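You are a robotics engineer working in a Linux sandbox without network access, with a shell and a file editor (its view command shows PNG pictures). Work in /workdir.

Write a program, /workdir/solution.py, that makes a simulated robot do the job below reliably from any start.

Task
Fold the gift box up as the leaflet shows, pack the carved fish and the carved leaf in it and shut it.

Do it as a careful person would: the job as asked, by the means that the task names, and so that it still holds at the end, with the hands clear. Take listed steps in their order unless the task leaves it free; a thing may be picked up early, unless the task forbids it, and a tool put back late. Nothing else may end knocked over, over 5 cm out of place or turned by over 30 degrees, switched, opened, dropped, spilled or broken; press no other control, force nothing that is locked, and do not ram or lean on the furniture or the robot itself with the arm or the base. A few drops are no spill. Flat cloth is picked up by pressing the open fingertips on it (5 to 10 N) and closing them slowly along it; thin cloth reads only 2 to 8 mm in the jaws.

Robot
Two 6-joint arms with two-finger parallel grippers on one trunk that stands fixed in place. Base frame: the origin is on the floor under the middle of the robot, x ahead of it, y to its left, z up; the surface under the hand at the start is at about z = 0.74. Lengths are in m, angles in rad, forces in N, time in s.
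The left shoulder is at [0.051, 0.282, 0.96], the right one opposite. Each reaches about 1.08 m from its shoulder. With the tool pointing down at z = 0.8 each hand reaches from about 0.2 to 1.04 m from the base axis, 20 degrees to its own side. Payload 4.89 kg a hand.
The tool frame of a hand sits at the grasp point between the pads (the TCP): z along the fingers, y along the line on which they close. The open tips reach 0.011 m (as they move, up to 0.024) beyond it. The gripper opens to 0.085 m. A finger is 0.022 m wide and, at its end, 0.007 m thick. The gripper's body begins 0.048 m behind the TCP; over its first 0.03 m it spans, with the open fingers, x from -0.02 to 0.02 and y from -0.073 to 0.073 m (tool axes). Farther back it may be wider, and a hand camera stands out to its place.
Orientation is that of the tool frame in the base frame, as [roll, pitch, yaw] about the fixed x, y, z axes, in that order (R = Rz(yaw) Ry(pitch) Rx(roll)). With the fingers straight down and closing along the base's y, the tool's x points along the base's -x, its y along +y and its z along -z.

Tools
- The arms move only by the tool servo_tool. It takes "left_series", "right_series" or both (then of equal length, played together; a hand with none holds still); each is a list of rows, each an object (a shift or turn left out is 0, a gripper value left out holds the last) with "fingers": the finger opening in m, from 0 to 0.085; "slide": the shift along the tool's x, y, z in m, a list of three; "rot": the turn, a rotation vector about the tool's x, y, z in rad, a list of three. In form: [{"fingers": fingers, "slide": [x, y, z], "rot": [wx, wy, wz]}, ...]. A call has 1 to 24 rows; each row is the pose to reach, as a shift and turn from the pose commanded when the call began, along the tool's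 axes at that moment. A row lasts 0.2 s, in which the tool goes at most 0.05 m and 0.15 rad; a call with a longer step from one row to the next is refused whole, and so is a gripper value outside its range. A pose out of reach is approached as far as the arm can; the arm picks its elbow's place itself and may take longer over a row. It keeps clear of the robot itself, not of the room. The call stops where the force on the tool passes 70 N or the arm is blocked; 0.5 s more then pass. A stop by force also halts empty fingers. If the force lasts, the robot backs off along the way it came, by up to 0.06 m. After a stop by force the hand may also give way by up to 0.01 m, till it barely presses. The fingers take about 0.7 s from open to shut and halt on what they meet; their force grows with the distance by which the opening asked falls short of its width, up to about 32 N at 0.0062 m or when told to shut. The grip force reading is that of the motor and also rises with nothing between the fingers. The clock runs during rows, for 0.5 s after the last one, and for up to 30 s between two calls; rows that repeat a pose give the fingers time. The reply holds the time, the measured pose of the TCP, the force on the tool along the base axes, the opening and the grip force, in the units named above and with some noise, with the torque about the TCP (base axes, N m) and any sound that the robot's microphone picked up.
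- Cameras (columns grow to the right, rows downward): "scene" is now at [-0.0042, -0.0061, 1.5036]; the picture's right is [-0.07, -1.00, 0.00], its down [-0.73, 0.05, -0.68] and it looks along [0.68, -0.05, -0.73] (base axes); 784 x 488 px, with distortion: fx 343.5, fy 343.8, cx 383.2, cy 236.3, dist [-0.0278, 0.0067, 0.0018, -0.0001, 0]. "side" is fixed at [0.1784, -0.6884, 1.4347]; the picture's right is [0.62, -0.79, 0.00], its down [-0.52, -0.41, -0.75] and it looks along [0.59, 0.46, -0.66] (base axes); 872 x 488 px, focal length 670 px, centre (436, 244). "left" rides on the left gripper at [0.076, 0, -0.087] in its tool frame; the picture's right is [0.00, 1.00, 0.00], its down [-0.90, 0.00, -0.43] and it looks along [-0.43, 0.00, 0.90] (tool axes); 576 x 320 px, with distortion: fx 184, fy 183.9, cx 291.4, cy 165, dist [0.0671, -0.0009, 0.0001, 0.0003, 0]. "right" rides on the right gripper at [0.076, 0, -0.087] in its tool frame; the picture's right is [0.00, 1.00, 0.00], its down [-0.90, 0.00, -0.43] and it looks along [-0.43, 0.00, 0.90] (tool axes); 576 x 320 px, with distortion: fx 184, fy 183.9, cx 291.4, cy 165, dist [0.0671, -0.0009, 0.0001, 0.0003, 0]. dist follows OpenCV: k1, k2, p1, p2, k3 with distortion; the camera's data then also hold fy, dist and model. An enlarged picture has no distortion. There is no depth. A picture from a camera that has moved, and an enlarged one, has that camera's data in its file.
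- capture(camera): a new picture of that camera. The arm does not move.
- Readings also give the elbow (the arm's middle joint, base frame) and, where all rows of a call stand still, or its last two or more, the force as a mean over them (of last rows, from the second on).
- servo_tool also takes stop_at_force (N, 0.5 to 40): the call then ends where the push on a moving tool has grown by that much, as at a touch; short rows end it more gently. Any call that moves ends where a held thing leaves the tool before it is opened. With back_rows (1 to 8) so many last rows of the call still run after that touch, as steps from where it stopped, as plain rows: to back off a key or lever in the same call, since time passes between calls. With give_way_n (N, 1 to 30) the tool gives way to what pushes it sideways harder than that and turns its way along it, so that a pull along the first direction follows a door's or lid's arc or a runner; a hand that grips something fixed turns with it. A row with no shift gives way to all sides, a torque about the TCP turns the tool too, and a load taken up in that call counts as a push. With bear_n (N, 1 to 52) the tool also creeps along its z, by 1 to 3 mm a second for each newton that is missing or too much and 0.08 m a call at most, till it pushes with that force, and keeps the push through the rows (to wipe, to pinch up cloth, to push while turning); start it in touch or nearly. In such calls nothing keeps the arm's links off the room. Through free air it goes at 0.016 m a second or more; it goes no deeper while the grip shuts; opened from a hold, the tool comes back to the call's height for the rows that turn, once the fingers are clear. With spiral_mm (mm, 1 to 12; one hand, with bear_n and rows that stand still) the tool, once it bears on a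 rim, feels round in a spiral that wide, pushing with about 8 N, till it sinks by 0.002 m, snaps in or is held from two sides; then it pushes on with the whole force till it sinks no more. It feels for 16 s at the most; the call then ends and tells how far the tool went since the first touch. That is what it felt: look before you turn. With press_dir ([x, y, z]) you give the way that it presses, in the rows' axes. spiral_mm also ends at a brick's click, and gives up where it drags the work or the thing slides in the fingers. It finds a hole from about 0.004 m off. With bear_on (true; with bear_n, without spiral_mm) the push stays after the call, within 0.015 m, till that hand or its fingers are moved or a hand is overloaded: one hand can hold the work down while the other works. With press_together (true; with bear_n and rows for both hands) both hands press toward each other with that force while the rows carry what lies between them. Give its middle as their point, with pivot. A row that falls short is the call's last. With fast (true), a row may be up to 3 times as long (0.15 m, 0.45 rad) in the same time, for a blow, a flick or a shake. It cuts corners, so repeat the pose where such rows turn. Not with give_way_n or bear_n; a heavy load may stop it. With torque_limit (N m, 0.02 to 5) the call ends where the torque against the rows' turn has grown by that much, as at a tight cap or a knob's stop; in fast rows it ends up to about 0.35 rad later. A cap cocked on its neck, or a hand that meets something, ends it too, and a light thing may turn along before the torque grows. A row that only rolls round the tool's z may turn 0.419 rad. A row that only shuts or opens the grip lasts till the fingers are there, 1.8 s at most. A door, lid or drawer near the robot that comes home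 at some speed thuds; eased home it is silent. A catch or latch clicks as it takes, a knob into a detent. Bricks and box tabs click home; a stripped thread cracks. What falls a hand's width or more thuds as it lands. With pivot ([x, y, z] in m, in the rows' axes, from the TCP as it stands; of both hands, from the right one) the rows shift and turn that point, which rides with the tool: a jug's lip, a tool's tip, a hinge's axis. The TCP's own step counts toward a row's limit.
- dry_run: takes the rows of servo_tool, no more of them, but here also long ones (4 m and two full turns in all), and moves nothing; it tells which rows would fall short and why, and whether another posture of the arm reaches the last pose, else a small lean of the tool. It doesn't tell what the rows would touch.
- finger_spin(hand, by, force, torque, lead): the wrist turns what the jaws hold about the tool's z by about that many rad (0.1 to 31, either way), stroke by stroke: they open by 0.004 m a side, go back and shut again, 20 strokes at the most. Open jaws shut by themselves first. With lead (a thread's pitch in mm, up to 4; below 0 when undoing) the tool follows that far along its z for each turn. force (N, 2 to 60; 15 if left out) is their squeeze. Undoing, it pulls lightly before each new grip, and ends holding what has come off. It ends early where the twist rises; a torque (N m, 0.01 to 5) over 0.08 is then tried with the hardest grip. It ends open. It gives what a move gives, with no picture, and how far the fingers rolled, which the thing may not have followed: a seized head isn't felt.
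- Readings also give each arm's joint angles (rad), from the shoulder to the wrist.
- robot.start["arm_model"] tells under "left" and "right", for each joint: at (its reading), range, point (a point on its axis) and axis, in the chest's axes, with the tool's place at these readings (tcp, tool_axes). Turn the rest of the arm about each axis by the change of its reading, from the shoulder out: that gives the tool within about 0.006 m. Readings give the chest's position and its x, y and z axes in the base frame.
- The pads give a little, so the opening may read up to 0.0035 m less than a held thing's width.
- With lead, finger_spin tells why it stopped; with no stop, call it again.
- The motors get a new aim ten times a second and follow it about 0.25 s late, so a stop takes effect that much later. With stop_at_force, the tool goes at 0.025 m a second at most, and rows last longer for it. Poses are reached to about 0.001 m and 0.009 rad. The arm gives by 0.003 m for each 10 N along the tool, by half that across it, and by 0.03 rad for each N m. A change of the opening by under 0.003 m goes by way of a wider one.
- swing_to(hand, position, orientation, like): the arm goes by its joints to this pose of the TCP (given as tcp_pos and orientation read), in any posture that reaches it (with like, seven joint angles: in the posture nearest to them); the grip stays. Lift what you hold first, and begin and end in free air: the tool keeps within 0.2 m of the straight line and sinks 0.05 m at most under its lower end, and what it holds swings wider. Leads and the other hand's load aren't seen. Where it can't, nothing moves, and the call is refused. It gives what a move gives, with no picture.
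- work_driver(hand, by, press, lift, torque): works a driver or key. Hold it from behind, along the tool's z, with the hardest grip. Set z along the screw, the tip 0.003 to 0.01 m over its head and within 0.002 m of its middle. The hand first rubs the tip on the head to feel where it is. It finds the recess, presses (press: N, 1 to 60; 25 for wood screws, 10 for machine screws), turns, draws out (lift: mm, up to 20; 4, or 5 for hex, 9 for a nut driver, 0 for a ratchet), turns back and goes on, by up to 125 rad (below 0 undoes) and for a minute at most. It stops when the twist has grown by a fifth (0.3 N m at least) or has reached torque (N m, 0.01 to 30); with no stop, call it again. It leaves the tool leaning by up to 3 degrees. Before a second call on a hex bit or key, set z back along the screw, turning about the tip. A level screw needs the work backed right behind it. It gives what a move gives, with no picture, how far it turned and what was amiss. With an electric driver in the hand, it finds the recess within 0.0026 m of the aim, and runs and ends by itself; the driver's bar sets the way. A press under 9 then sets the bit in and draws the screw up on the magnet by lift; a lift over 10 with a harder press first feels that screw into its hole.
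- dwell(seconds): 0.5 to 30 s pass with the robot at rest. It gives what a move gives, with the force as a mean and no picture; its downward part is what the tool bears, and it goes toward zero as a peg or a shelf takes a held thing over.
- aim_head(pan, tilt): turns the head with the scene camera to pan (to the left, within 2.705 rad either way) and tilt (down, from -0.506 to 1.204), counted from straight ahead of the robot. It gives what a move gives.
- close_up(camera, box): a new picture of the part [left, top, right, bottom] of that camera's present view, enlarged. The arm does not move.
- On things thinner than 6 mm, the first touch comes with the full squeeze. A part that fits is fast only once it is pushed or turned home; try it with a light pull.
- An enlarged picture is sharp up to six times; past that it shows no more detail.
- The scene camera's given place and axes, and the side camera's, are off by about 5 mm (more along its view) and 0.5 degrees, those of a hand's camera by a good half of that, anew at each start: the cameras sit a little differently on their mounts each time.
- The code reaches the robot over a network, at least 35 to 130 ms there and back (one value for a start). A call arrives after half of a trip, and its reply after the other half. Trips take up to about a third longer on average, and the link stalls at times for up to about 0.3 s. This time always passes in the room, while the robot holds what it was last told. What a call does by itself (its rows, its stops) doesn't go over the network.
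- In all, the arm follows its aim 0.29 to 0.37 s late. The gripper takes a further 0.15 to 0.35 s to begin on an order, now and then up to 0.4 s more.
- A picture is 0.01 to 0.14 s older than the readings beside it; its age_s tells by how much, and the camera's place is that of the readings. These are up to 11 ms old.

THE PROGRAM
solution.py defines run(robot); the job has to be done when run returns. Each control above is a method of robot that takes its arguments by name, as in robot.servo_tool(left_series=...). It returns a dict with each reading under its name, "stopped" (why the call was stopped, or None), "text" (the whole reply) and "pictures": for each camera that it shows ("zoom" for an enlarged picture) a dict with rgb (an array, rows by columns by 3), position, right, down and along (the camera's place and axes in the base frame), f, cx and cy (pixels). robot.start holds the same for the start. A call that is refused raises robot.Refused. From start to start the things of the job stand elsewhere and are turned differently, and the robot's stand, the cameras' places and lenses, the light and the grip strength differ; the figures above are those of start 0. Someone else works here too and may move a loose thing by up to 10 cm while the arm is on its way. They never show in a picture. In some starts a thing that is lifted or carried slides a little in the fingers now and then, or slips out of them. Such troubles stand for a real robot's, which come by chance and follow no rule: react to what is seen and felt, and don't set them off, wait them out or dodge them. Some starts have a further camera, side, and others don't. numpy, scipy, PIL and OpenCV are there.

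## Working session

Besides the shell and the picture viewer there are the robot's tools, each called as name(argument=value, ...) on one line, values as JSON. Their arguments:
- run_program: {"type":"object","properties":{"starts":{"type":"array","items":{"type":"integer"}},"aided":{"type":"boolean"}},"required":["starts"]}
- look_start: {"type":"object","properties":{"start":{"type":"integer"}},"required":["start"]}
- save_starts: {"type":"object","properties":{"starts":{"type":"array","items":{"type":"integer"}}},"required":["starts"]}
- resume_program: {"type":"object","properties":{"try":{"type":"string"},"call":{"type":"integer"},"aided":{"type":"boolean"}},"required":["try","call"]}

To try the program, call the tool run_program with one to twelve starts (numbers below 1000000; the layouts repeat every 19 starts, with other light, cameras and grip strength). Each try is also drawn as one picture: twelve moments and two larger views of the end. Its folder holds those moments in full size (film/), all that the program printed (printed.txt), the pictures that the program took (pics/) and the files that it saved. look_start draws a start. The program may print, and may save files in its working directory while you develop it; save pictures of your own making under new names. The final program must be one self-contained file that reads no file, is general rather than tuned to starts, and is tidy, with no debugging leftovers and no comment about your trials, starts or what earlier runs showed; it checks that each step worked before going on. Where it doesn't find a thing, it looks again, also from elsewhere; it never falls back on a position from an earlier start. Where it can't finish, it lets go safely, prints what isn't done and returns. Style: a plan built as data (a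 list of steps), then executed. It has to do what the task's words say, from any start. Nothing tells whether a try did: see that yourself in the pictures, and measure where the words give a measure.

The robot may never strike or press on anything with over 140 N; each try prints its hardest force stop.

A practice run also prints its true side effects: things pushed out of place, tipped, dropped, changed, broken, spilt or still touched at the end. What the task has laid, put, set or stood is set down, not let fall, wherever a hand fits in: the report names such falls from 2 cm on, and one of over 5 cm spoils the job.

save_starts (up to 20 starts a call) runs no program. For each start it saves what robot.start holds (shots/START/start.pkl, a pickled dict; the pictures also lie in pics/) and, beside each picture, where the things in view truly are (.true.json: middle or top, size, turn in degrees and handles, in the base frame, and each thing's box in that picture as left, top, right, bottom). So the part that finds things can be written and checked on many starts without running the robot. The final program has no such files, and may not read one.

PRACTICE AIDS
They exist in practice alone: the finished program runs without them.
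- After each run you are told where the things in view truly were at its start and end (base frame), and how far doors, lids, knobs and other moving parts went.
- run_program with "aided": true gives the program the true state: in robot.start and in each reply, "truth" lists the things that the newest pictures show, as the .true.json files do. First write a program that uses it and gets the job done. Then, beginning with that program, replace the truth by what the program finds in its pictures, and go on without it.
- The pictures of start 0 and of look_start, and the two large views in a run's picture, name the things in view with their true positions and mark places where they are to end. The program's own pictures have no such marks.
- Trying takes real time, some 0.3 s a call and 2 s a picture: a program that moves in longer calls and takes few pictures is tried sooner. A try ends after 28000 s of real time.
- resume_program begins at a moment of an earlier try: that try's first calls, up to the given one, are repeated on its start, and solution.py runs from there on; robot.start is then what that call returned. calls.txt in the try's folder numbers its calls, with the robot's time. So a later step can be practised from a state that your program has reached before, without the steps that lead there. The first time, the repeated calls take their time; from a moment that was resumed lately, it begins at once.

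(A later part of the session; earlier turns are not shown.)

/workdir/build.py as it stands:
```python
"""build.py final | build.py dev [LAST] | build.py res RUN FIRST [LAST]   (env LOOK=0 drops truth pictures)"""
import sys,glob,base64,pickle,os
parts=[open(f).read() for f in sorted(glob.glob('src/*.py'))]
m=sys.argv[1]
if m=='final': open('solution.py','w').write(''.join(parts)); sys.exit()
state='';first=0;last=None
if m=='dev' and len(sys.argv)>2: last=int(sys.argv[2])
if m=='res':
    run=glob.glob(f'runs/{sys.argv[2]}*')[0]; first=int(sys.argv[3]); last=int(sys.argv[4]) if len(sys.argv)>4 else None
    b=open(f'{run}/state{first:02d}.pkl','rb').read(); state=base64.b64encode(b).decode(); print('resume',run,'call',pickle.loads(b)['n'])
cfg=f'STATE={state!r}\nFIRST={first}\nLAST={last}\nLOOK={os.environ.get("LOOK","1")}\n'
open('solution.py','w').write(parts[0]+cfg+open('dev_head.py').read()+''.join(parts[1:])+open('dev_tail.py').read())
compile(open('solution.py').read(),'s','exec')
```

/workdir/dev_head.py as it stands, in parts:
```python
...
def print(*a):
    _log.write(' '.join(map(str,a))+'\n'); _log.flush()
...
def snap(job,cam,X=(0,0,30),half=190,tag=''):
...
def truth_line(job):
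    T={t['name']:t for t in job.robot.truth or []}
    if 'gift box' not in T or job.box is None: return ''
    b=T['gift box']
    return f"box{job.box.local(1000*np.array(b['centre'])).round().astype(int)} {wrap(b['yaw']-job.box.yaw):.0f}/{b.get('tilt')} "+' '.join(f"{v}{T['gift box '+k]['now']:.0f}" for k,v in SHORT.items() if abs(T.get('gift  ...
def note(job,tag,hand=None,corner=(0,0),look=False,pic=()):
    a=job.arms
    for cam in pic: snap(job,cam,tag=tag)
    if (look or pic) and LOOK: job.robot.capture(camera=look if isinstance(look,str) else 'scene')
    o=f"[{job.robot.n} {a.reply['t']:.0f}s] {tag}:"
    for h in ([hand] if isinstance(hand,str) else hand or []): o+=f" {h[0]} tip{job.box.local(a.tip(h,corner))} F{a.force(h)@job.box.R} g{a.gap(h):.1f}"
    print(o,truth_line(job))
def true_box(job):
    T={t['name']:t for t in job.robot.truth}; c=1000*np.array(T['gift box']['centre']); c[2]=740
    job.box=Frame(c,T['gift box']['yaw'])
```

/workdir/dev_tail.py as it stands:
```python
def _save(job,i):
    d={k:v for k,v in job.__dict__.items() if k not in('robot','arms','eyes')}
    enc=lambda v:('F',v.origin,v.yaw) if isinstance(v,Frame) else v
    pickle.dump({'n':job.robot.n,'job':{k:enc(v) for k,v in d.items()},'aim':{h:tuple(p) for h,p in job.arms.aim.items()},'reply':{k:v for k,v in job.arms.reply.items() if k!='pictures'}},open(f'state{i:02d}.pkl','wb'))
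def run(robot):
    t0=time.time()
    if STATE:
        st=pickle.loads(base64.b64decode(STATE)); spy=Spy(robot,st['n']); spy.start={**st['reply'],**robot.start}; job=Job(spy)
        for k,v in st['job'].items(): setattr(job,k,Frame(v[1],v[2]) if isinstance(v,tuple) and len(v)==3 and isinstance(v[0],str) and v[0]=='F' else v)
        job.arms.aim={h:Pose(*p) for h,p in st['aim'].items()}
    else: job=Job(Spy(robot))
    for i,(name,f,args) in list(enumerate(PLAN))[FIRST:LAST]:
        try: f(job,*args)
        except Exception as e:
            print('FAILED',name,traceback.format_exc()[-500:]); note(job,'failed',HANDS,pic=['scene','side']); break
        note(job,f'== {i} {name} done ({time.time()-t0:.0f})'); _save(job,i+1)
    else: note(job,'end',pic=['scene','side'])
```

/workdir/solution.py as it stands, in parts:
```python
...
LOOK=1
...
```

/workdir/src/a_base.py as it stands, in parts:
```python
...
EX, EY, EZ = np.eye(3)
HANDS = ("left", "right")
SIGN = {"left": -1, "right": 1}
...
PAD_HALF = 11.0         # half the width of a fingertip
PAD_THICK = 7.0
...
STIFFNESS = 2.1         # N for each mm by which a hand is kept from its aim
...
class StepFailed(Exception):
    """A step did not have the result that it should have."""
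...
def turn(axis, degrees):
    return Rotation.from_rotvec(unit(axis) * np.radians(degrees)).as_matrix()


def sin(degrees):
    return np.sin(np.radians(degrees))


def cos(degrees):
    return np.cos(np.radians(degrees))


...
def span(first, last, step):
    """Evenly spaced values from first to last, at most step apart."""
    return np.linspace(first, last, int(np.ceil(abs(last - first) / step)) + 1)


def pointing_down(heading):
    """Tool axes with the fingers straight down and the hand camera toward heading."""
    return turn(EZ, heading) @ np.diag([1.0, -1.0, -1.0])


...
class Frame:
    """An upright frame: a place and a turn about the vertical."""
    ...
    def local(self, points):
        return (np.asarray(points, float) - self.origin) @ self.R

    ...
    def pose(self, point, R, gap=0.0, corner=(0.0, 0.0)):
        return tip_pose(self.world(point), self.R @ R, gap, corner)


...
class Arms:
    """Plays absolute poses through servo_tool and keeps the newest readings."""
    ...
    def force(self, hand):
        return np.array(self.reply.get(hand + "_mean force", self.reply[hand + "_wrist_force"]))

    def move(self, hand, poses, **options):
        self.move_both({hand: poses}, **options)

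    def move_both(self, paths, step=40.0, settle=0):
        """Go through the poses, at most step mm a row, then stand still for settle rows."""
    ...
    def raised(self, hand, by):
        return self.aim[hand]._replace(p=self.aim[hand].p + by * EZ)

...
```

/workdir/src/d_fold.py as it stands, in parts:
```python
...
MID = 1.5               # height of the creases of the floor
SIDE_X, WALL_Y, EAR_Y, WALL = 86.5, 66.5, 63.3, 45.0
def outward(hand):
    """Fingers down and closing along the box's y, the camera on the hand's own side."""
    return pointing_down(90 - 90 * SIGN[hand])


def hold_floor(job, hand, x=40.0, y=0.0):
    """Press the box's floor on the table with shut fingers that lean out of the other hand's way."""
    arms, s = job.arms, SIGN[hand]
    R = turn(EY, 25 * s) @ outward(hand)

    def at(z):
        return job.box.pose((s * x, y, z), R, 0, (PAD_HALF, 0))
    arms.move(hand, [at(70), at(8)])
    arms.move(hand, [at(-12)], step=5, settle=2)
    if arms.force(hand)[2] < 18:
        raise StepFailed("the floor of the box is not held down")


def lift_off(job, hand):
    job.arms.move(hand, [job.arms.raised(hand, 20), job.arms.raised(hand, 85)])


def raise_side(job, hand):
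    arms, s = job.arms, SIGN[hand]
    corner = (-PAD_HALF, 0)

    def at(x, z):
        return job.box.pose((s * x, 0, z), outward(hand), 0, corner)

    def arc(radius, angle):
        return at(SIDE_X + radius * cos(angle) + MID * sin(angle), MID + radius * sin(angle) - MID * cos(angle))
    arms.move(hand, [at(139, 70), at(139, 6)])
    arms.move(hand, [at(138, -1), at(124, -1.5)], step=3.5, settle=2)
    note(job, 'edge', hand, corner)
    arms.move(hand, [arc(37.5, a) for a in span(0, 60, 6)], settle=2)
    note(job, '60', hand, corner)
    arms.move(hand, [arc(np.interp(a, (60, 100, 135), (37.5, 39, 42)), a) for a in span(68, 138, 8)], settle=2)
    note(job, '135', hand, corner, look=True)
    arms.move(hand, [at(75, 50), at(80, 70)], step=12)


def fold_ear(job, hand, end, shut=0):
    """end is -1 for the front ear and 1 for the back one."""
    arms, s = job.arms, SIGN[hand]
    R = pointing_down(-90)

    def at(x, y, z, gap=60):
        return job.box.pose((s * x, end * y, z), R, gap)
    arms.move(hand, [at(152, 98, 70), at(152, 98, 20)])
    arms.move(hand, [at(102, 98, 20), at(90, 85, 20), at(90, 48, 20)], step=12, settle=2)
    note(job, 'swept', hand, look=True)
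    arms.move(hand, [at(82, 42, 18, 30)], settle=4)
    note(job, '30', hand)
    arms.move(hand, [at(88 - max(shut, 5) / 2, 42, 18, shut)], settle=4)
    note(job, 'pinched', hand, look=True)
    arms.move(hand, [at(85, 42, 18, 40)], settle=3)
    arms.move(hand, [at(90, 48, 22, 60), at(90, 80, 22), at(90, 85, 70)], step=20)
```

run_program(starts=[18], aided=true)

```text
start 18: the program ran to its end; ended at 67 s after 36 calls; force stops 0; side effects: gift box is still touched; picture: runs/008_start18/film.png
truly, at the start (base frame, m): gift box middle [0.725, 0.017, 0.741], turned -83.0 degrees; carved fish middle [0.627, 0.278, 0.758], turned -104.0 degrees; gift box inside top [0.726, 0.018, 0.743], turned -83.0 degrees; carved leaf middle [0.709, 0.258, 0.758], turned -104.0 degrees; order board middle [0.668, 0.267, 0.744], turned -104.0 degrees; duster middle [0.686, 0.499, 0.758], its own corners [[0.747, 0.561, 0.741], [0.788, 0.443, 0.753], [0.56, 0.438, 0.741], [0.644, 0.606, 0.741]], 34% lying open; gift box left side middle [0.711, 0.126, 0.741], turned to 0.0 degrees (shut 90.0, open 0.0); gift box right front ear middle [0.647, -0.102, 0.741], turned to -0.0 degrees (shut 90.0, open 0.0); orange t-shirt middle [0.891, 0.477, 0.783], its own corners (two of the hem, then the upper outer ends) [[0.9, 0.383, 0.744], [0.874, 0.487, 0.742], [1.019, 0.397, 0.752], [0.825, 0.412, 0.741]], the middle of its top edge [0.924, 0.587, 0.744], 12% lying open; gift box left front ear middle [0.62, 0.114, 0.741], turned to -0.0 degrees (shut 90.0, open 0.0); gift box inner wall middle [0.585, 0.0, 0.741], turned to 0.0 degrees (shut 90.0, open 0.0); gift box wall top middle [0.61, 0.003, 0.741], turned to -0.0 degrees (shut 90.0, open 0.0);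 gift box left back ear middle [0.799, 0.136, 0.741], turned to 0.0 degrees (shut 90.0, open 0.0); gift box front wall middle [0.636, 0.006, 0.741], turned to -0.0 degrees (shut 90.0, open 0.0); gift box right side middle [0.738, -0.091, 0.741], turned to 0.0 degrees (shut 90.0, open 0.0); gift box left lid wing middle [0.887, 0.137, 0.741], turned to 0.0 degrees (shut 90.0, open 0.0)
truly, at the end (base frame, m): gift box middle [0.727, 0.019, 0.741], turned -83.0 degrees; carved fish middle [0.632, 0.264, 0.758], turned -105.0 degrees; gift box inside top [0.729, 0.019, 0.743], turned -83.0 degrees; carved leaf middle [0.713, 0.244, 0.758], turned -105.0 degrees; gift box right side middle [0.739, -0.075, 0.763], turned to 69.4 degrees (shut 90.0, open 0.0); gift box left front ear middle [0.622, 0.115, 0.742], turned to 0.0 degrees (shut 90.0, open 0.0); gift box front wall middle [0.638, 0.007, 0.742], turned to 0.0 degrees (shut 90.0, open 0.0); gift box back wall middle [0.816, 0.03, 0.741], turned to 0.1 degrees (shut 90.0, open 0.0); gift box right back ear middle [0.827, -0.064, 0.762], turned to -0.1 degrees (shut 90.0, open 0.0); gift box right front ear middle [0.648, -0.087, 0.763], turned to -0.1 degrees (shut 90.0, open 0.0); gift box left side middle [0.713, 0.127, 0.742], turned to 0.1 degrees (shut 90.0, open 0.0); gift box wall top middle [0.613, 0.004, 0.742], turned to -0.0 degrees (shut 90.0, open 0.0); gift box inner wall middle [0.588, 0.001, 0.742], turned to -0.0 degrees (shut 90.0, open 0.0); gift box left back ear middle [0.801, 0.138, 0.742], turned to 0.1 degrees (shut 90.0, open 0.0); gift box lid middle [0.899, 0.04, 0.742], turned to -0.1 degrees (shut 90.0, open 0.0); order board middle [0.672, 0.253, 0.744], turned -105.0 degrees
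truly, parts that move: gift box left side turns from 90 (shut) to 0 (open) degrees: 0 at the start, 0 to 0.1 on the way, 0.1 at the end; gift box right front ear turns from 90 (shut) to 0 (open) degrees: -0 at the start, -0.1 to -0 on the way, -0.1 at the end; gift box left front ear turns from 90 (shut) to 0 (open) degrees: -0 at the start, -0 to -0 on the way, 0 at the end; gift box inner wall turns from 90 (shut) to 0 (open) degrees: 0 at the start, 0 to 0 on the way, -0 at the end; gift box wall top turns from 90 (shut) to 0 (open) degrees: -0 at the start, -0 to -0 on the way, -0 at the end; gift box left back ear turns from 90 (shut) to 0 (open) degrees: 0 at the start, 0 to 0.1 on the way, 0.1 at the end; gift box front wall turns from 90 (shut) to 0 (open) degrees: -0 at the start, -0 to -0 on the way, 0 at the end; gift box right side turns from 90 (shut) to 0 (open) degrees: 0 at the start, 0 to 134.1 on the way, 69.4 at the end
```

```bash
/workdir/L
```

```text
13:59:50
runs/008_start18
[0 0s] == 0 find done (0): box[0 0 1] 0/0 
[2 5s] == 1 hold done (6): box[0 0 1] 0/0 
[4 12s] edge: r tip[130.3   1.3  -0.3] F[16.1  0.   3.3] g0.0 box[-1  0  1] 0/0 
[5 16s] 60: r tip[110.1   1.4  38. ] F[10.9 -0.7  9.5] g0.0 box[-1  0  1] 0/0 RS57
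[7 19s] 135: r tip[57.6  0.6 31.4] F[3.1 0.  1. ] g0.0 box[-1  0  1] 0/0 RS134
[8 21s] == 2 right side done (40): box[-1  0  1] 0/0 RS70
[10 24s] == 3 hold done (47): box[-1  1  1] 0/0 RS70
[11 27s] == 4 lift done (51): box[-1  1  1] 0/0 RS70
[13 31s] edge: l tip[-126.7    2.7    8.2] F[-8.5 -2.1 22.7] g0.4 box[-1  1  1] 0/0 RS70
[14 35s] 60: l tip[-106.4    0.3   32.5] F[ 0.2 -0.5  0.1] g0.4 box[-1  1  1] 0/0 RS70
[16 38s] 135: l tip[-56.1   0.7  30.1] F[ 0.   0.1 -0.3] g0.4 box[-1  1  1] 0/0 RS70
[17 40s] == 5 left side done (78): box[-1  1  1] 0/0 RS70
[20 46s] swept: l tip[-89.2  48.4  19.4] F[ 0.2 -0.1 -0.2] g60.5 box[-1  2  1] 0/0 RS69
[21 48s] 30: l tip[-81.9  42.3  18.1] F[ 0.1 -0.1  0.1] g30.2 box[-1  2  1] 0/0 RS69
[23 50s] pinched: l tip[-84.9  42.3  17.7] F[0. 0. 0.] g0.0 box[-1  2  1] 0/0 RS69
[25 53s] == 6 left back ear done (104): box[-1  2  1] 0/0 RS69
[28 59s] swept: l tip[-89.3 -47.1  20. ] F[ 0.1 -0.1  0. ] g59.9 box[-2  2  1] 0/0 RS69
[29 61s] 30: l tip[-81.4 -41.4  17.6] F[-0.   0.1 -0.1] g30.0 box[-2  2  1] 0/0 RS69
[31 62s] pinched: l tip[-80.5 -41.1  17.5] F[ 0.1 -0.1 -0. ] g13.8 box[-2  2  1] 0/0 RS69
[33 66s] == 7 left front ear done (128): box[-2  2  1] 0/0 RS69
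[36 66s] end: box[-2  2  1] 0/0 RS69
```

View /workdir/pics/a.png

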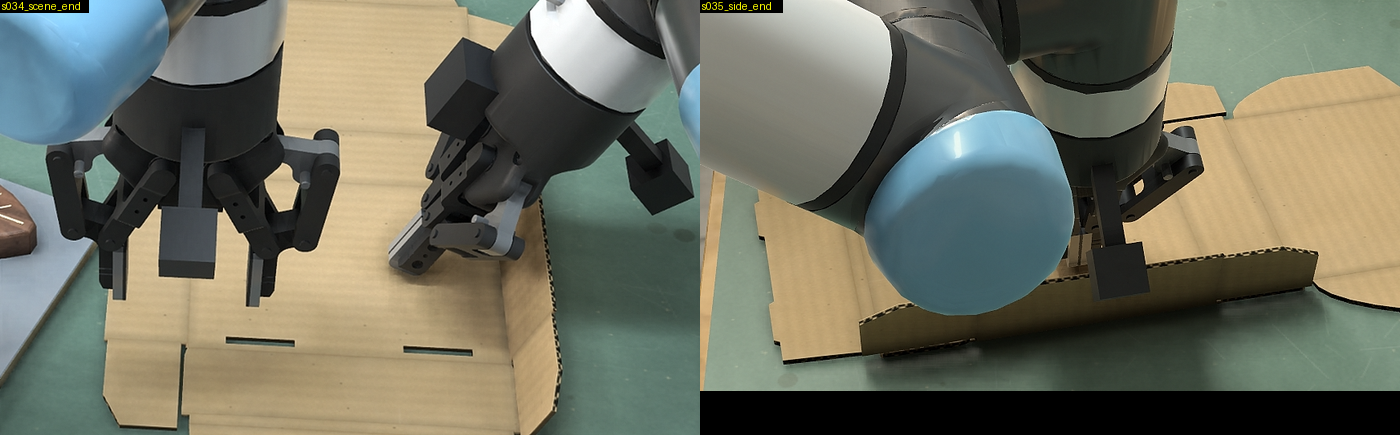

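```bash
cd /workdir; cat > src/z_main.py <<'E'
class Job:
    def __init__(self, robot):
        self.robot = robot
        self.arms = Arms(robot)
        self.box = None


def test_drag(job):
    arms = job.arms
    b = job.box
    def at(f, z): return f.pose((0, 0, z), outward('right'), 85)
    arms.move('right', [at(b, 70), at(b, 8)])
    arms.move('right', [at(b, -2)], step=5, settle=2); note(job, 'press', 'right')
    f = Frame(b.origin + (-60, -70, 0), b.yaw)
    arms.move('right', [at(f, -2)], step=15, settle=2); note(job, f'slid {b.local(f.origin)}', 'right')
    arms.move('right', [at(Frame(f.origin, f.yaw - a), -2) for a in span(0, 20, 5)], step=15, settle=2); note(job, 'turned -20', 'right')
    lift_off(job, 'right'); true_box(job); b = job.box
    def both(fs, z): return {h: [f.pose((SIGN[h] * 115, 0, z), outward(h), 85) for f in fs] for h in HANDS}
    arms.move_both(both([b], 70)); arms.move_both(both([b], 8)); arms.move_both(both([b], -2), step=5, settle=2); note(job, 'press', HANDS)
    arms.move_both(both([Frame(b.origin, b.yaw - a) for a in span(0, 25, 5)], -2), settle=2); note(job, 'turned -25', HANDS)
    arms.move_both(both([Frame(b.origin, a) for a in span(b.yaw - 25, -90, 5)], -2), settle=2); note(job, f'back {-90-b.yaw}', HANDS)
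    arms.move_both({h: [arms.raised(h, 70)] for h in HANDS}); true_box(job); print(job.box.origin, job.box.yaw)
    arms.move('right', [job.box.pose((139, 0, 70), outward('right'), 0)])


PLAN = [
    ("find", true_box, ()),
    ("drag", test_drag, ()),
    ("hold", hold_floor, ("left",)),
    ("right side", raise_side, ("right",)),
    ("hold", hold_floor, ("right",)),
    ("lift", lift_off, ("left",)),
    ("left side", raise_side, ("left",)),
    ("left back ear", fold_ear, ("left", 1, 0)),
    ("left front ear", fold_ear, ("left", -1, 14)),
]
E
sed -i "s/note(job, '135', hand, corner, look=True)/note(job, '135', hand, corner)/; s/note(job, 'pinched', hand, look=True)/note(job, 'pinched', hand)/" src/d_fold.py
python3 build.py dev
```

```text
(no output)
```

run_program(starts=[18], aided=true)

```text
start 18: the program ran to its end; ended at 86 s after 44 calls; force stops 0; side effects: gift box is still touched; picture: runs/009_start18/film.png
truly, at the start (base frame, m): gift box middle [0.725, 0.017, 0.741], turned -83.0 degrees; carved fish middle [0.627, 0.278, 0.758], turned -104.0 degrees; gift box inside top [0.726, 0.018, 0.743], turned -83.0 degrees; carved leaf middle [0.709, 0.258, 0.758], turned -104.0 degrees; order board middle [0.668, 0.267, 0.744], turned -104.0 degrees; duster middle [0.686, 0.499, 0.758], its own corners [[0.747, 0.561, 0.741], [0.788, 0.443, 0.753], [0.56, 0.438, 0.741], [0.644, 0.606, 0.741]], 34% lying open; gift box left side middle [0.711, 0.126, 0.741], turned to 0.0 degrees (shut 90.0, open 0.0); gift box right front ear middle [0.647, -0.102, 0.741], turned to -0.0 degrees (shut 90.0, open 0.0); orange t-shirt middle [0.891, 0.477, 0.783], its own corners (two of the hem, then the upper outer ends) [[0.9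, 0.383, 0.744], [0.874, 0.487, 0.742], [1.019, 0.397, 0.752], [0.825, 0.412, 0.741]], the middle of its top edge [0.924, 0.587, 0.744], 12% lying open; gift box left front ear middle [0.62, 0.114, 0.741], turned to -0.0 degrees (shut 90.0, open 0.0); gift box inner wall middle [0.585, 0.0, 0.741], turned to 0.0 degrees (shut 90.0, open 0.0); gift box wall top middle [0.61, 0.003, 0.741], turned to -0.0 degrees (shut 90.0, open 0.0); gift box left back ear middle [0.799, 0.136, 0.741], turned to 0.0 degrees (shut 90.0, open 0.0); gift box front wall middle [0.636, 0.006, 0.741], turned to -0.0 degrees (shut 90.0, open 0.0); gift box right side middle [0.738, -0.091, 0.741], turned to 0.0 degrees (shut 90.0, open 0.0); gift box left lid wing middle [0.887, 0.137, 0.741], turned to 0.0 degrees (shut 90.0, open 0.0)
truly, at the end (base frame, m): gift box middle [0.694, -0.036, 0.741], turned -86.0 degrees; carved fish middle [0.627, 0.278, 0.758], turned -104.0 degrees; gift box inside top [0.696, -0.036, 0.743], turned -86.0 degrees; carved leaf middle [0.709, 0.258, 0.758], turned -104.0 degrees; gift box right side middle [0.7, -0.13, 0.763], turned to 69.0 degrees (shut 90.0, open 0.0); gift box left front ear middle [0.624, 0.028, 0.773], turned to 84.9 degrees (shut 90.0, open 0.0); gift box front wall middle [0.605, -0.042, 0.742], turned to 0.1 degrees (shut 90.0, open 0.0); gift box back wall middle [0.783, -0.03, 0.741], turned to 0.1 degrees (shut 90.0, open 0.0); gift box right back ear middle [0.788, -0.125, 0.762], turned to -0.4 degrees (shut 90.0, open 0.0); gift box right front ear middle [0.608, -0.136, 0.762], turned to -0.5 degrees (shut 90.0, open 0.0); gift box left side middle [0.688, 0.059, 0.762], turned to 67.9 degrees (shut 90.0, open 0.0); gift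 box wall top middle [0.579, -0.043, 0.742], turned to -0.0 degrees (shut 90.0, open 0.0); gift box left back ear middle [0.752, 0.039, 0.772], turned to 91.3 degrees (shut 90.0, open 0.0); gift box inner wall middle [0.554, -0.045, 0.742], turned to -0.0 degrees (shut 90.0, open 0.0); gift box lid middle [0.867, -0.025, 0.742], turned to -0.1 degrees (shut 90.0, open 0.0); gift box right lid wing middle [0.876, -0.123, 0.742], turned to 0.0 degrees (shut 90.0, open 0.0)
truly, parts that move: gift box left side turns from 90 (shut) to 0 (open) degrees: 0 at the start, -0.1 to 135.9 on the way, 67.9 at the end; gift box right front ear turns from 90 (shut) to 0 (open) degrees: -0 at the start, -0.5 to 0.3 on the way, -0.5 at the end; gift box left front ear turns from 90 (shut) to 0 (open) degrees: -0 at the start, -2.8 to 159.8 on the way, 84.9 at the end; gift box inner wall turns from 90 (shut) to 0 (open) degrees: 0 at the start, 0 to 0 on the way, -0 at the end; gift box wall top turns from 90 (shut) to 0 (open) degrees: -0 at the start, -0 to -0 on the way, -0 at the end; gift box left back ear turns from 90 (shut) to 0 (open) degrees: 0 at the start, -2.8 to 172 on the way, 91.3 at the end; gift box front wall turns from 90 (shut) to 0 (open) degrees: -0 at the start, -0 to 0.1 on the way, 0.1 at the end; gift box right side turns from 90 (shut) to 0 (open) degrees: 0 at the start, -0.1 to 134.4 on the way, 69 at the end
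```

```bash
/workdir/L
```

```text
14:03:59
runs/009_start18
[0 0s] == 0 find done (0): box[0 0 1] 0/0 
[2 5s] press: r tip[-0.2  0.4  2.3] F[ 1.2 -2.1  8.3] g85.7 box[0 0 1] 0/0 
[3 8s] slid [ 62.2 -68.1   0. ]: r tip[ 60.5 -66.    2. ] F[-1.9  1.7  7.1] g86.1 box[ 46 -43   1] 1/0 
[4 10s] turned -20: r tip[ 61.4 -66.2   2.3] F[-0.7  1.1  6.8] g86.1 box[ 47 -43   1] 0/0 
[8 17s] press: l tip[-114.8    0.6    2.6] F[-1.5 -1.1  9.5] g86.0 r tip[114.7  -0.2   2.3] F[ 0.4 -1.8  7.9] g85.6 box[0 0 1] 0/0 
[9 19s] turned -25: l tip[-103.6   47.9    2.1] F[-0.9 -4.1 11. ] g85.9 r tip[103.7 -47.1   1.9] F[0.6 2.5 7.2] g85.9 box[0 3 1] -15/0 
[10 21s] back -7.0: l tip[-113.4   16.5    1.8] F[1.2 2.7 7.8] g85.9 r tip[113.1 -14.7   1.7] F[-1.7 -3.9 10.1] g85.9 box[-1  4  1] -4/0 
[690. -36. 740.] -87.0
[12 24s] == 1 drag done (37): box[0 0 2] 0/0 
[14 28s] == 2 hold done (41): box[0 0 1] 0/0 
[16 32s] edge: r tip[129.9   0.2  -0.2] F[15.6 -0.6  2.3] g0.1 box[-1  1  1] 0/0 
[17 35s] 60: r tip[110.2   0.6  37.7] F[10.8 -1.5  9. ] g0.1 box[-2  1  1] 0/0 RS57
[18 38s] 135: r tip[56.9 -0.4 31.7] F[ 3.1 -0.1  1.1] g0.1 box[-2  1  1] 0/0 RS134
[19 41s] == 3 right side done (67): box[-2  1  1] 0/0 RS69
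[21 45s] == 4 hold done (75): box[-2  2  1] 0/0 RS69
[22 47s] == 5 lift done (78): box[-2  2  1] 0/0 RS69
[24 52s] edge: l tip[-131.2    0.7   -0.4] F[-19.9  -0.1   5. ] g0.0 box[0 3 1] 1/0 RS69
[25 55s] 60: l tip[-107.4    1.4   33.7] F[-6.  -0.2  3. ] g0.0 box[1 3 1] 1/0 LS62 RS69
[26 58s] 135: l tip[-57.3   0.4  30.4] F[-4.9 -0.2  2.2] g0.0 box[1 3 1] 1/0 LS136 RS69 LFE-3 LBE-3
[27 60s] == 6 left side done (105): box[1 3 1] 1/0 LS70 RS69 LFE-1 LBE-1
[30 66s] swept: l tip[-89.8  49.   19.7] F[0.1 0.3 0.2] g60.4 box[0 4 1] 1/0 LS71 RS69 LFE-1 LBE134
[31 68s] 30: l tip[-81.6  42.8  17.6] F[-0.4  0.9  0.1] g30.8 box[0 4 1] 1/0 LS78 RS69 LFE-1 LBE148
[32 70s] pinched: l tip[-84.   42.3  17.2] F[1.3 0.6 0.7] g8.0 box[0 4 1] 1/0 LS90 RS69 LFE-1 LBE172
[34 73s] == 7 left back ear done (130): box[0 4 1] 1/0 LS68 RS69 LFE-1 LBE91
[37 79s] swept: l tip[-89.4 -47.1  19.2] F[-0.1 -0.3  0.2] g59.5 box[0 4 1] 1/0 LS73 RS69 LFE130 LBE91
[38 81s] 30: l tip[-81.5 -41.5  17.6] F[ 0.2 -0.3  0.6] g30.4 box[0 4 1] 1/0 LS77 RS69 LFE145 LBE91
[39 82s] pinched: l tip[-80.5 -41.4  17.8] F[-0.8 -0.4  0.2] g14.1 box[0 4 1] 1/0 LS89 RS69 LFE160 LBE91
[41 86s] == 8 left front ear done (153): box[0 4 1] 1/0 LS68 RS69 LFE85 LBE91
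[44 86s] end: box[0 4 1] 1/0 LS68 RS69 LFE85 LBE91
```

View /workdir/pics/a.png

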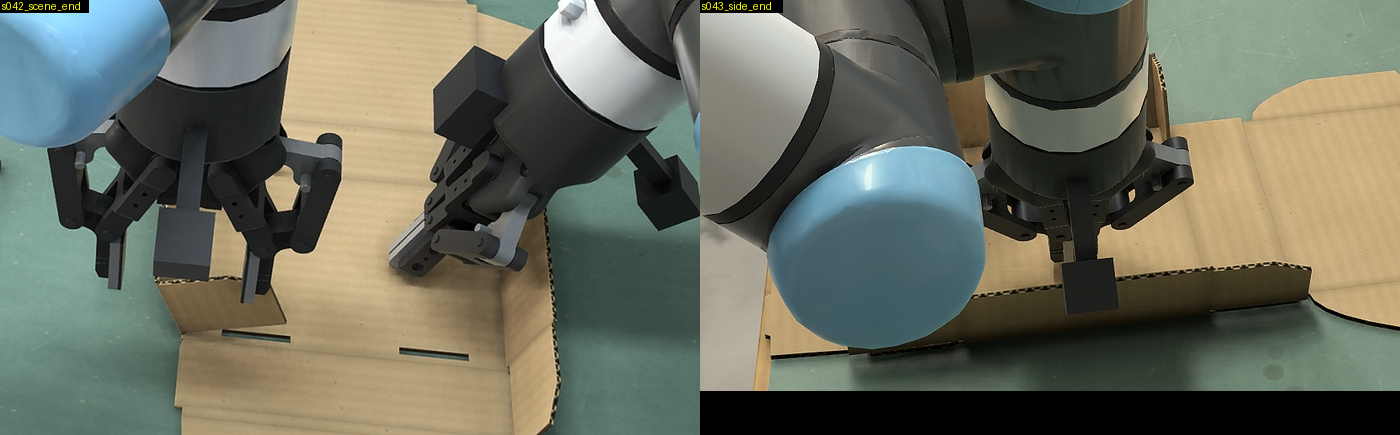

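```bash
cd /workdir
python3 - <<'E'
s=open('src/d_fold.py').read()
s=s.replace('''def hold_floor(job, hand, x=40.0, y=0.0):''','''def hold_floor(job, hand, x=40.0, y=0.0, lean=25.0, back=0.0):''')
s=s.replace("R = turn(EY, 25 * s) @ outward(hand)","R = turn(EX, -back) @ turn(EY, lean * s) @ outward(hand)")
s=s.replace("[at(-12)]","[at(-14)]")
s+='''def raise_front(job, hand):
    arms, s, gap = job.arms, SIGN[hand], 48
    corner = (0, -s * (gap / 2 + PAD_THICK))

    def at(y, z):
        return job.box.pose((s * 15, y, z), outward(hand), gap, corner)

    def arc(radius, angle):
        return at(-WALL_Y - radius * cos(angle) - MID * sin(angle), MID + radius * sin(angle) - MID * cos(angle))
    arms.move(hand, [at(-169, 70), at(-169, 6)])
    arms.move(hand, [at(-168, -1), at(-156, -1.5)], step=3.5, settle=2)
    note(job, 'edge', hand, corner)
    arms.move(hand, [arc(89.5, a) for a in span(0, 30, 4)], settle=2)
    note(job, '30', hand, corner)
    arms.move(hand, [arc(89.5, a) for a in span(36, 70, 6)], settle=2)
    note(job, '70', hand, corner)
    arms.move(hand, [arc(89.5, a) for a in span(76, 98, 6)], settle=2)
    note(job, '98', hand, corner, pic=['side'])


def roll_front(job, hand):
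    arms, s = job.arms, SIGN[hand]
    R = turn(EY, 8 * s) @ outward(hand)

    def at(y, z, gap=48, R=R, x=30):
        return job.box.pose((s * x, y, z), R, gap, (0, -s * gap / 2))
    c = (0, -s * 24)
    arms.move(hand, [at(-WALL_Y - PAD_THICK + 42 * sin(a), 47 + 42 * cos(a), R=outward(hand), x=15) for a in span(20, 50, 8)], settle=2)
    note(job, '50', hand, c)
    arms.move(hand, [at(-33, 60), at(-31, 49)], step=5, settle=2)
    note(job, 'level', hand, c, pic=['side'])
    arms.move(hand, [at(-31, 34)], step=5, settle=2)
    note(job, '34', hand, c)
    arms.move(hand, [at(-38, 32, 31)], settle=3)
    note(job, 'narrow', hand, (0, -s * 15.5))
    arms.move(hand, [at(-38, 17, 31)], step=5, settle=2)
    note(job, 'down', hand, (0, -s * 15.5), pic=['left'])
    for gap in (22, 15, 8):
        arms.move(hand, [at(-68 + max(gap, 10), 17, gap)], step=3, settle=3)
        note(job, f'gap {gap}', hand)
    arms.move(hand, [at(-50, 17, 26)], settle=3)
    lift_off(job, hand)


'''
open('src/d_fold.py','w').write(s)
s=open('src/z_main.py').read()
s=s.replace('''-1, 14)),
''','''-1, 14)),
    ("find", true_box, ()),
    ("hold", hold_floor, ("left", 25, 12, 30, 12)),
    ("lift", lift_off, ("right",)),
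    ("right back ear", fold_ear, ("right", 1, 0)),
    ("right front ear", fold_ear, ("right", -1, 14)),
    ("front", raise_front, ("right",)),
    ("roll", roll_front, ("right",)),
''')
open('src/z_main.py','w').write(s)
E
python3 build.py res 009 9
```

```text
resume runs/009_start18 call 41
```

resume_program(try="runs/009_start18", call=41, aided=true)

```text
start 18: the program ran to its end; ended at 152 s after 42 calls; force stops 0; side effects: gift box is still touched; picture: runs/010_start18/film.png
truly, at the start (base frame, m): gift box middle [0.725, 0.017, 0.741], turned -83.0 degrees; carved fish middle [0.627, 0.278, 0.758], turned -104.0 degrees; gift box inside top [0.726, 0.018, 0.743], turned -83.0 degrees; carved leaf middle [0.709, 0.258, 0.758], turned -104.0 degrees; order board middle [0.668, 0.267, 0.744], turned -104.0 degrees; duster middle [0.686, 0.499, 0.758], its own corners [[0.747, 0.561, 0.741], [0.788, 0.443, 0.753], [0.56, 0.438, 0.741], [0.644, 0.606, 0.741]], 34% lying open; gift box left side middle [0.711, 0.126, 0.741], turned to 0.0 degrees (shut 90.0, open 0.0); gift box right front ear middle [0.647, -0.102, 0.741], turned to -0.0 degrees (shut 90.0, open 0.0); orange t-shirt middle [0.891, 0.477, 0.783], its own corners (two of the hem, then the upper outer ends) [[0.9, 0.383, 0.744], [0.874, 0.487, 0.742], [1.019, 0.397, 0.752], [0.825, 0.412, 0.741]], the middle of its top edge [0.924, 0.587, 0.744], 12% lying open; gift box left front ear middle [0.62, 0.114, 0.741], turned to -0.0 degrees (shut 90.0, open 0.0); gift box inner wall middle [0.585, 0.0, 0.741], turned to 0.0 degrees (shut 90.0, open 0.0); gift box wall top middle [0.61, 0.003, 0.741], turned to -0.0 degrees (shut 90.0, open 0.0); gift box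 left back ear middle [0.799, 0.136, 0.741], turned to 0.0 degrees (shut 90.0, open 0.0); gift box front wall middle [0.636, 0.006, 0.741], turned to -0.0 degrees (shut 90.0, open 0.0); gift box right side middle [0.738, -0.091, 0.741], turned to 0.0 degrees (shut 90.0, open 0.0); gift box left lid wing middle [0.887, 0.137, 0.741], turned to 0.0 degrees (shut 90.0, open 0.0)
truly, at the end (base frame, m): gift box middle [0.697, -0.036, 0.741], turned -86.0 degrees; carved fish middle [0.627, 0.278, 0.758], turned -104.0 degrees; gift box inside top [0.698, -0.036, 0.743], turned -86.0 degrees; carved leaf middle [0.709, 0.258, 0.758], turned -104.0 degrees; gift box left back ear middle [0.762, 0.039, 0.771], turned to 73.7 degrees (shut 90.0, open 0.0); gift box left side middle [0.691, 0.058, 0.763], turned to 70.3 degrees (shut 90.0, open 0.0); gift box back wall middle [0.786, -0.031, 0.741], turned to 0.2 degrees (shut 90.0, open 0.0); gift box left front ear middle [0.627, 0.027, 0.772], turned to 84.9 degrees (shut 90.0, open 0.0); gift box right front ear middle [0.636, -0.109, 0.773], turned to 87.6 degrees (shut 90.0, open 0.0); gift box right back ear middle [0.764, -0.104, 0.772], turned to 90.5 degrees (shut 90.0, open 0.0); gift box front wall middle [0.607, -0.042, 0.742], turned to -0.0 degrees (shut 90.0, open 0.0); gift box right side middle [0.702, -0.131, 0.762], turned to 67.7 degrees (shut 90.0, open 0.0); gift box wall top middle [0.582, -0.043, 0.742], turned to 0.6 degrees (shut 90.0, open 0.0); gift box inner wall middle [0.556, -0.045, 0.742], turned to 0.8 degrees (shut 90.0, open 0.0); gift box lid middle [0.869, -0.025, 0.742], turned to -0.2 degrees (shut 90.0, open 0.0); gift box left lid wing middle [0.866, 0.073, 0.742], turned to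 0.0 degrees (shut 90.0, open 0.0)
truly, parts that move: gift box left side turns from 90 (shut) to 0 (open) degrees: 0 at the start, -0.1 to 135.9 on the way, 70.3 at the end; gift box right front ear turns from 90 (shut) to 0 (open) degrees: -0 at the start, -0.5 to 161.3 on the way, 87.6 at the end; gift box left front ear turns from 90 (shut) to 0 (open) degrees: -0 at the start, -2.8 to 159.8 on the way, 84.9 at the end; gift box inner wall turns from 90 (shut) to 0 (open) degrees: 0 at the start, 0 to 0.8 on the way, 0.8 at the end; gift box wall top turns from 90 (shut) to 0 (open) degrees: -0 at the start, -0 to 0.6 on the way, 0.6 at the end; gift box left back ear turns from 90 (shut) to 0 (open) degrees: 0 at the start, -2.8 to 172 on the way, 73.7 at the end; gift box front wall turns from 90 (shut) to 0 (open) degrees: -0 at the start, -0 to 0.1 on the way, -0 at the end; gift box right side turns from 90 (shut) to 0 (open) degrees: 0 at the start, -0.1 to 134.4 on the way, 67.7 at the end
```

```bash
/workdir/L
```

```text
14:10:40
runs/010_start18
[41 86s] == 9 find done (0): box[0 0 1] 0/0 LS68 RS69 LFE85 LBE91
[43 91s] == 10 hold done (11): box[0 0 1] 0/0 LS71 RS69 LFE85 LBE74
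[44 93s] == 11 lift done (13): box[0 0 1] 0/0 LS71 RS69 LFE85 LBE74
[47 99s] swept: r tip[89.2 47.5 21.2] F[-0.3  0.4  0.2] g60.7 box[0 1 1] 0/0 LS70 RS71 LFE85 LBE74 RBE131
[48 101s] 30: r tip[81.7 41.6 19.2] F[0.4 0.6 0.5] g30.2 box[0 1 1] 0/0 LS70 RS79 LFE85 LBE74 RBE146
[49 103s] pinched: r tip[84.8 42.2 18.5] F[-0.4 -0.1  0.2] g7.5 box[0 1 1] 0/0 LS70 RS90 LFE85 LBE74 RBE172
[51 106s] == 12 right back ear done (39): box[0 1 1] 0/0 LS70 RS67 LFE85 LBE74 RBE90
[54 112s] swept: r tip[ 89.3 -47.8  20.2] F[ 0.  -0.5  0.4] g60.3 box[0 1 1] 0/0 LS70 RS71 LFE85 RFE130 LBE74 RBE90
[55 115s] 30: r tip[ 81.2 -42.4  18.6] F[ 0.3 -0.4  0.3] g30.3 box[0 2 1] 0/0 LS70 RS78 LFE85 RFE144 LBE74 RBE90
[56 116s] pinched: r tip[ 81.2 -41.9  17.9] F[ 1.6 -0.1 -0. ] g13.4 box[0 2 1] 0/0 LS70 RS89 LFE85 RFE161 LBE74 RBE90
[58 120s] == 13 right front ear done (64): box[0 2 1] 0/0 LS70 RS68 LFE85 RFE88 LBE74 RBE90
[60 126s] edge: r tip[  14.9 -156.4   -0.8] F[ 1.1 -1.8  1. ] g48.8 box[0 2 1] 0/0 LS70 RS68 LFE85 RFE88 LBE74 RBE90
[61 128s] 30: r tip[  14.7 -145.3   45.2] F[0.1 0.2 0.1] g48.8 box[0 2 1] 0/0 LS70 RS68 LFE85 RFE88 LBE74 RBE90
[62 131s] 70: r tip[ 14.6 -98.5  85.6] F[0.1 0.2 0.2] g48.8 box[0 2 1] 0/0 LS70 RS68 LFE85 RFE88 LBE74 RBE90
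[66 133s] 98: r tip[ 14.6 -54.9  90.2] F[-0.   0.1  0.1] g48.8 box[0 2 1] 0/0 LS70 RS68 LFE85 RFE88 LBE74 RBE90
[66 133s] == 14 front done (90): box[0 2 1] 0/0 LS70 RS68 LFE85 RFE88 LBE74 RBE90
[67 136s] 50: r tip[ 14.  -41.3  74.6] F[-0.4  0.2 -0.2] g48.8 box[0 2 1] 0/0 LS70 RS68 LFE85 RFE88 LBE74 RBE90
[70 138s] level: r tip[ 29.6 -31.2  49.3] F[ 0.2  0.  -0.1] g48.6 box[0 2 1] 0/0 LS70 RS68 LFE85 RFE88 LBE74 RBE90
[71 140s] 34: r tip[ 29.5 -30.9  33.9] F[0.1 0.1 0. ] g48.6 box[0 2 1] 0/0 LS70 RS68 LFE85 RFE88 LBE74 RBE90
[72 142s] narrow: r tip[ 29.6 -37.9  32.1] F[ 0.2  0.  -0.2] g31.4 box[0 2 1] 0/0 LS70 RS68 LFE85 RFE88 LBE74 RBE90
[75 144s] down: r tip[ 29.4 -38.   17.6] F[-0.1  0.3 -0.1] g31.4 box[0 2 1] 0/0 LS70 RS68 LFE85 RFE88 LBE74 RBE90
[76 145s] gap 22: r tip[ 29.5 -56.6  17. ] F[-0.1  0.1 -0.1] g21.7 box[0 2 1] 0/0 LS70 RS68 LFE85 RFE88 LBE74 RBE90
[77 147s] gap 15: r tip[ 29.4 -60.7  17. ] F[ 0.  -0.2  0.2] g14.5 box[0 2 1] 0/0 LS70 RS68 LFE85 RFE88 LBE74 RBE90
[78 149s] gap 8: r tip[ 29.5 -61.9  16.9] F[-0.2 -0.2 -0.1] g7.2 box[0 2 1] 0/0 LS70 RS68 LFE85 RFE88 LBE74 RBE90
[80 152s] == 15 roll done (122): box[0 2 1] 0/0 LS70 RS68 LFE85 RFE88 LBE74 RBE90
[83 152s] end: box[0 3 1] 0/0 LS70 RS68 LFE85 RFE88 LBE74 RBE90
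```

View /workdir/pics/a.png

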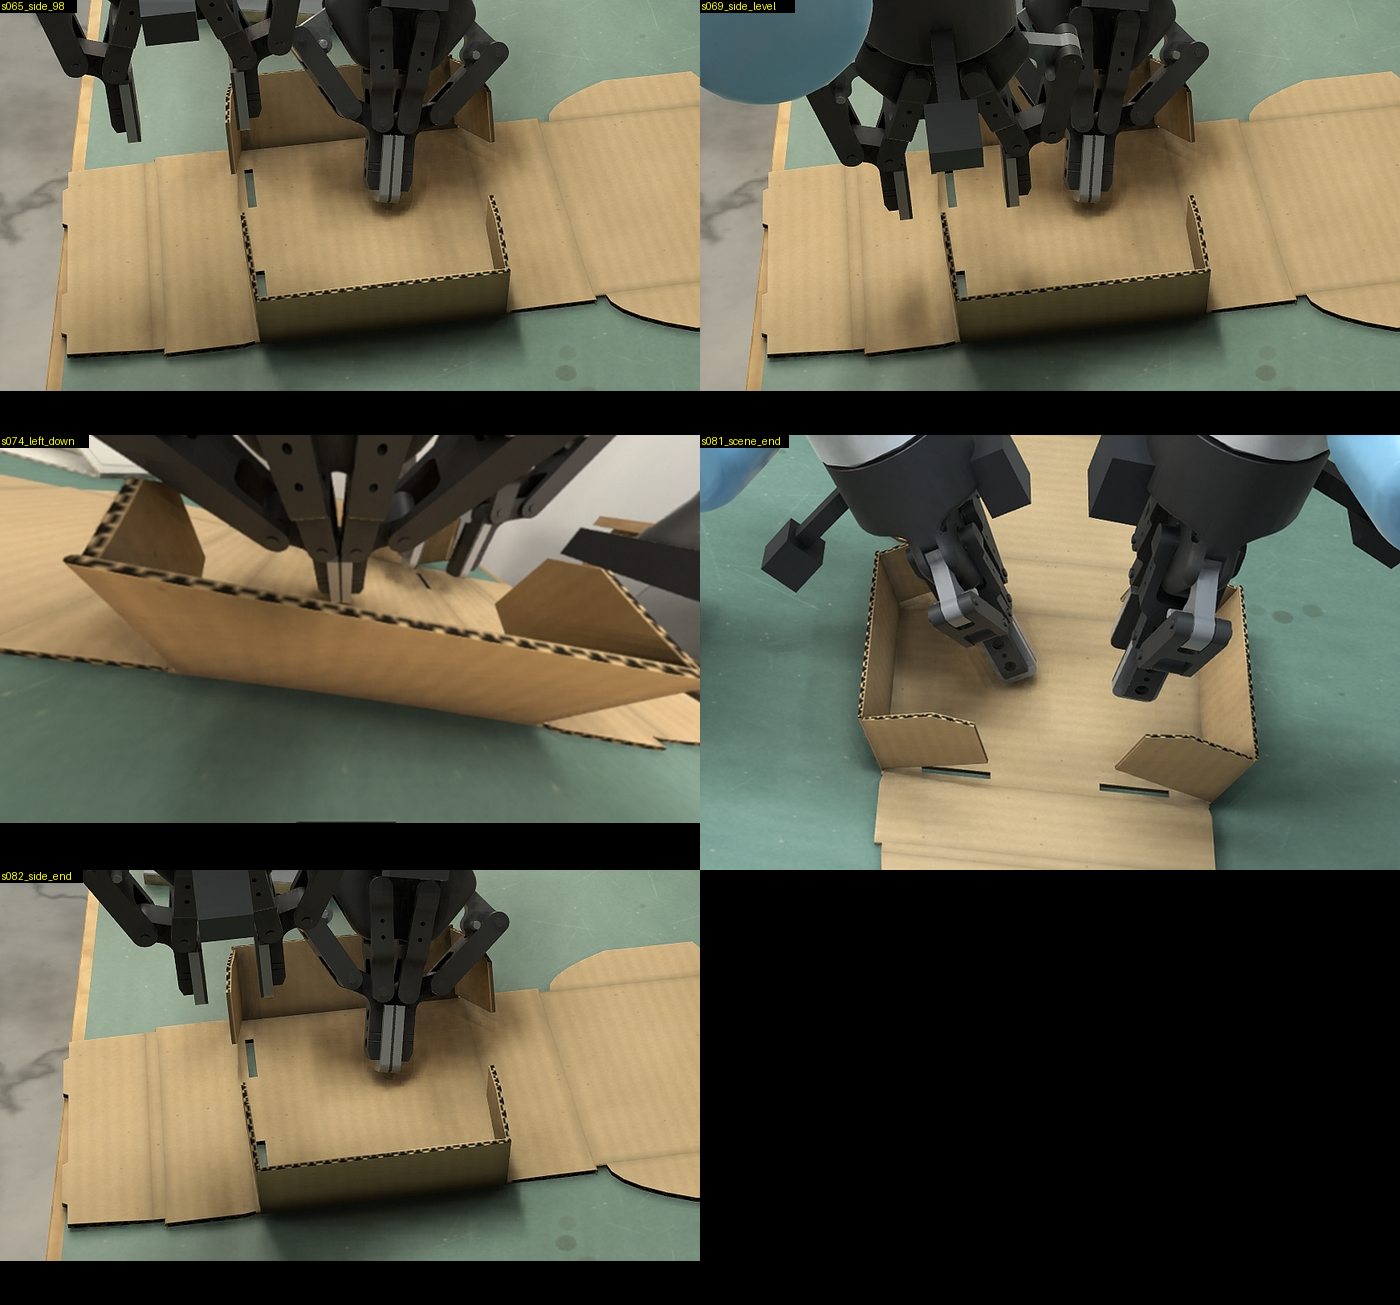

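```bash
cd /workdir; python3 - <<'E'
s=open('src/d_fold.py').read()
s=s[:s.index('def raise_front')]
s=s.replace('''        raise StepFailed("the floor of the box is not held down")
''','''        raise StepFailed("the floor of the box is not held down")
    note(job, 'hold', hand, (PAD_HALF, 0))
    aim = arms.aim[hand]
    arms.move(hand, [aim._replace(p=aim.p + arms.force(hand) * (1, 1, 0) / STIFFNESS)], settle=2)
    note(job, 'hold', hand, (PAD_HALF, 0))
''')
s+='''def test_curl(job, hand):
    arms, s, gap = job.arms, SIGN[hand], 48
    corner = (0, -s * (gap / 2 + PAD_THICK))
    def at(y, z):
        return job.box.pose((s * 15, y, z), outward(hand), gap, corner)
    arms.move(hand, [at(-169, 70), at(-169, 6)])
    arms.move(hand, [at(-168, 0), at(-150, 0)], step=3.5, settle=2)
    note(job, 'edge', hand, corner, pic=[hand])
    arms.move(hand, [at(-169, 0), at(-169, 30)])


def raise_front(job, hand):
    arms, s = job.arms, SIGN[hand]
    corner = (-PAD_HALF, 0)

    def at(y, z):
        return job.box.pose((s * 20, y, z), pointing_down(-90), 0, corner)

    def arc(radius, angle):
        return at(-WALL_Y - radius * cos(angle) - MID * sin(angle), MID + radius * sin(angle) - MID * cos(angle))
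    arms.move(hand, [at(-169, 70), at(-169, 6)])
    arms.move(hand, [at(-168, -1), at(-156, -1.5)], step=3.5, settle=2)
    note(job, 'edge', hand, corner)
    arms.move(hand, [arc(89.5, a) for a in span(0, 30, 4)], settle=2)
    note(job, '30', hand, corner)
    assert np.linalg.norm(arms.force(hand)) > 1
    arms.move(hand, [arc(89.5, a) for a in span(36, 70, 6)], settle=2)
    note(job, '70', hand, corner)
    arms.move(hand, [arc(89.5, a) for a in span(76, 100, 6)], settle=2)
    note(job, '100', hand, corner, pic=['side'])


def roll_front(job, hand):
    arms, s = job.arms, SIGN[hand]
    corner = (-PAD_HALF, 0)

    def shut(x, y, z):
        return job.box.pose((s * x, y, z), pointing_down(-90), 0, corner)
    for a0, a1 in ((25, 45), (50, 70)):
        arms.move(hand, [shut(20, -WALL_Y + 47 * sin(a), 47 + 47 * cos(a)) for a in span(a0, a1, 7)], settle=2)
        note(job, f'top {a1}', hand, corner)
    arms.move(hand, [shut(30, -17, 54), shut(40, -14, 49)], step=5, settle=2)
    note(job, 'level', hand, corner, pic=['side'])
    arms.move(hand, [job.box.pose((s * 40, -25, 49), pointing_down(-90), 48)], settle=2)

    def at(y, z, gap=48, swing=90, tilt=0, x=45):
        R = pointing_down(-90 + s * swing) @ turn(EX, -s * tilt)
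        return job.box.pose((s * x, y, z), R, gap, (0, -s * gap / 2))
    c = (0, -s * 24)
    arms.move(hand, [at(-25 - 6 * k, 49, 48, 90 * k, 4, 64 - 19 * k) for k in span(0, 1, 0.09)], settle=2)
    note(job, 'swung', hand, c, pic=['side'])
    arms.move(hand, [at(-31, 34)], step=5, settle=2)
    note(job, '34', hand, c)
    arms.move(hand, [at(-38, 32, 31)], settle=3)
    note(job, 'narrow', hand, (0, -s * 15.5))
    arms.move(hand, [at(-38, 17, 31)], step=5, settle=2)
    note(job, 'down', hand, (0, -s * 15.5), pic=[hand])
    for gap in (22, 15, 8):
        arms.move(hand, [at(-68 + max(gap, 10), 17, gap)], step=3, settle=3)
        note(job, f'gap {gap}', hand)
    arms.move(hand, [at(-50, 17, 26)], settle=3)
    lift_off(job, hand)


'''
open('src/d_fold.py','w').write(s)
s=open('src/z_main.py').read()
s=s.replace('''    ("front", raise''','''    ("lift", lift_off, ("left",)),
    ("find", true_box, ()),
    ("hold", hold_floor, ("left", 5, 40)),
    ("find", true_box, ()),
    ("curl", test_curl, ("right",)),
    ("front", raise''')
open('src/z_main.py','w').write(s)
E
sed -i "s/else: note(job,'end',pic=\['scene','side'\])/else: note(job,'end',pic=['side'])/" dev_tail.py
sed -i "s/if (look or pic) and LOOK/if look and LOOK/" dev_head.py
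python3 - <<'E'
s=open('/workdir/dev_head.py').read()
s=s.replace("""    for cam in pic: snap(job,cam,tag=tag)
    if look and LOOK: job.robot.capture(camera=look if isinstance(look,str) else 'scene')
""","""    if look and LOOK: job.robot.capture(camera=look if isinstance(look,str) else 'scene')
""").replace("""    print(o,truth_line(job))
""","""    print(o,truth_line(job))
    for cam in pic: snap(job,cam,tag=tag)
    if pic and LOOK: job.robot.capture(camera='scene')
""")
open('/workdir/dev_head.py','w').write(s)
E
python3 build.py res 010 14
```

```text
resume runs/010_start18 call 58
```

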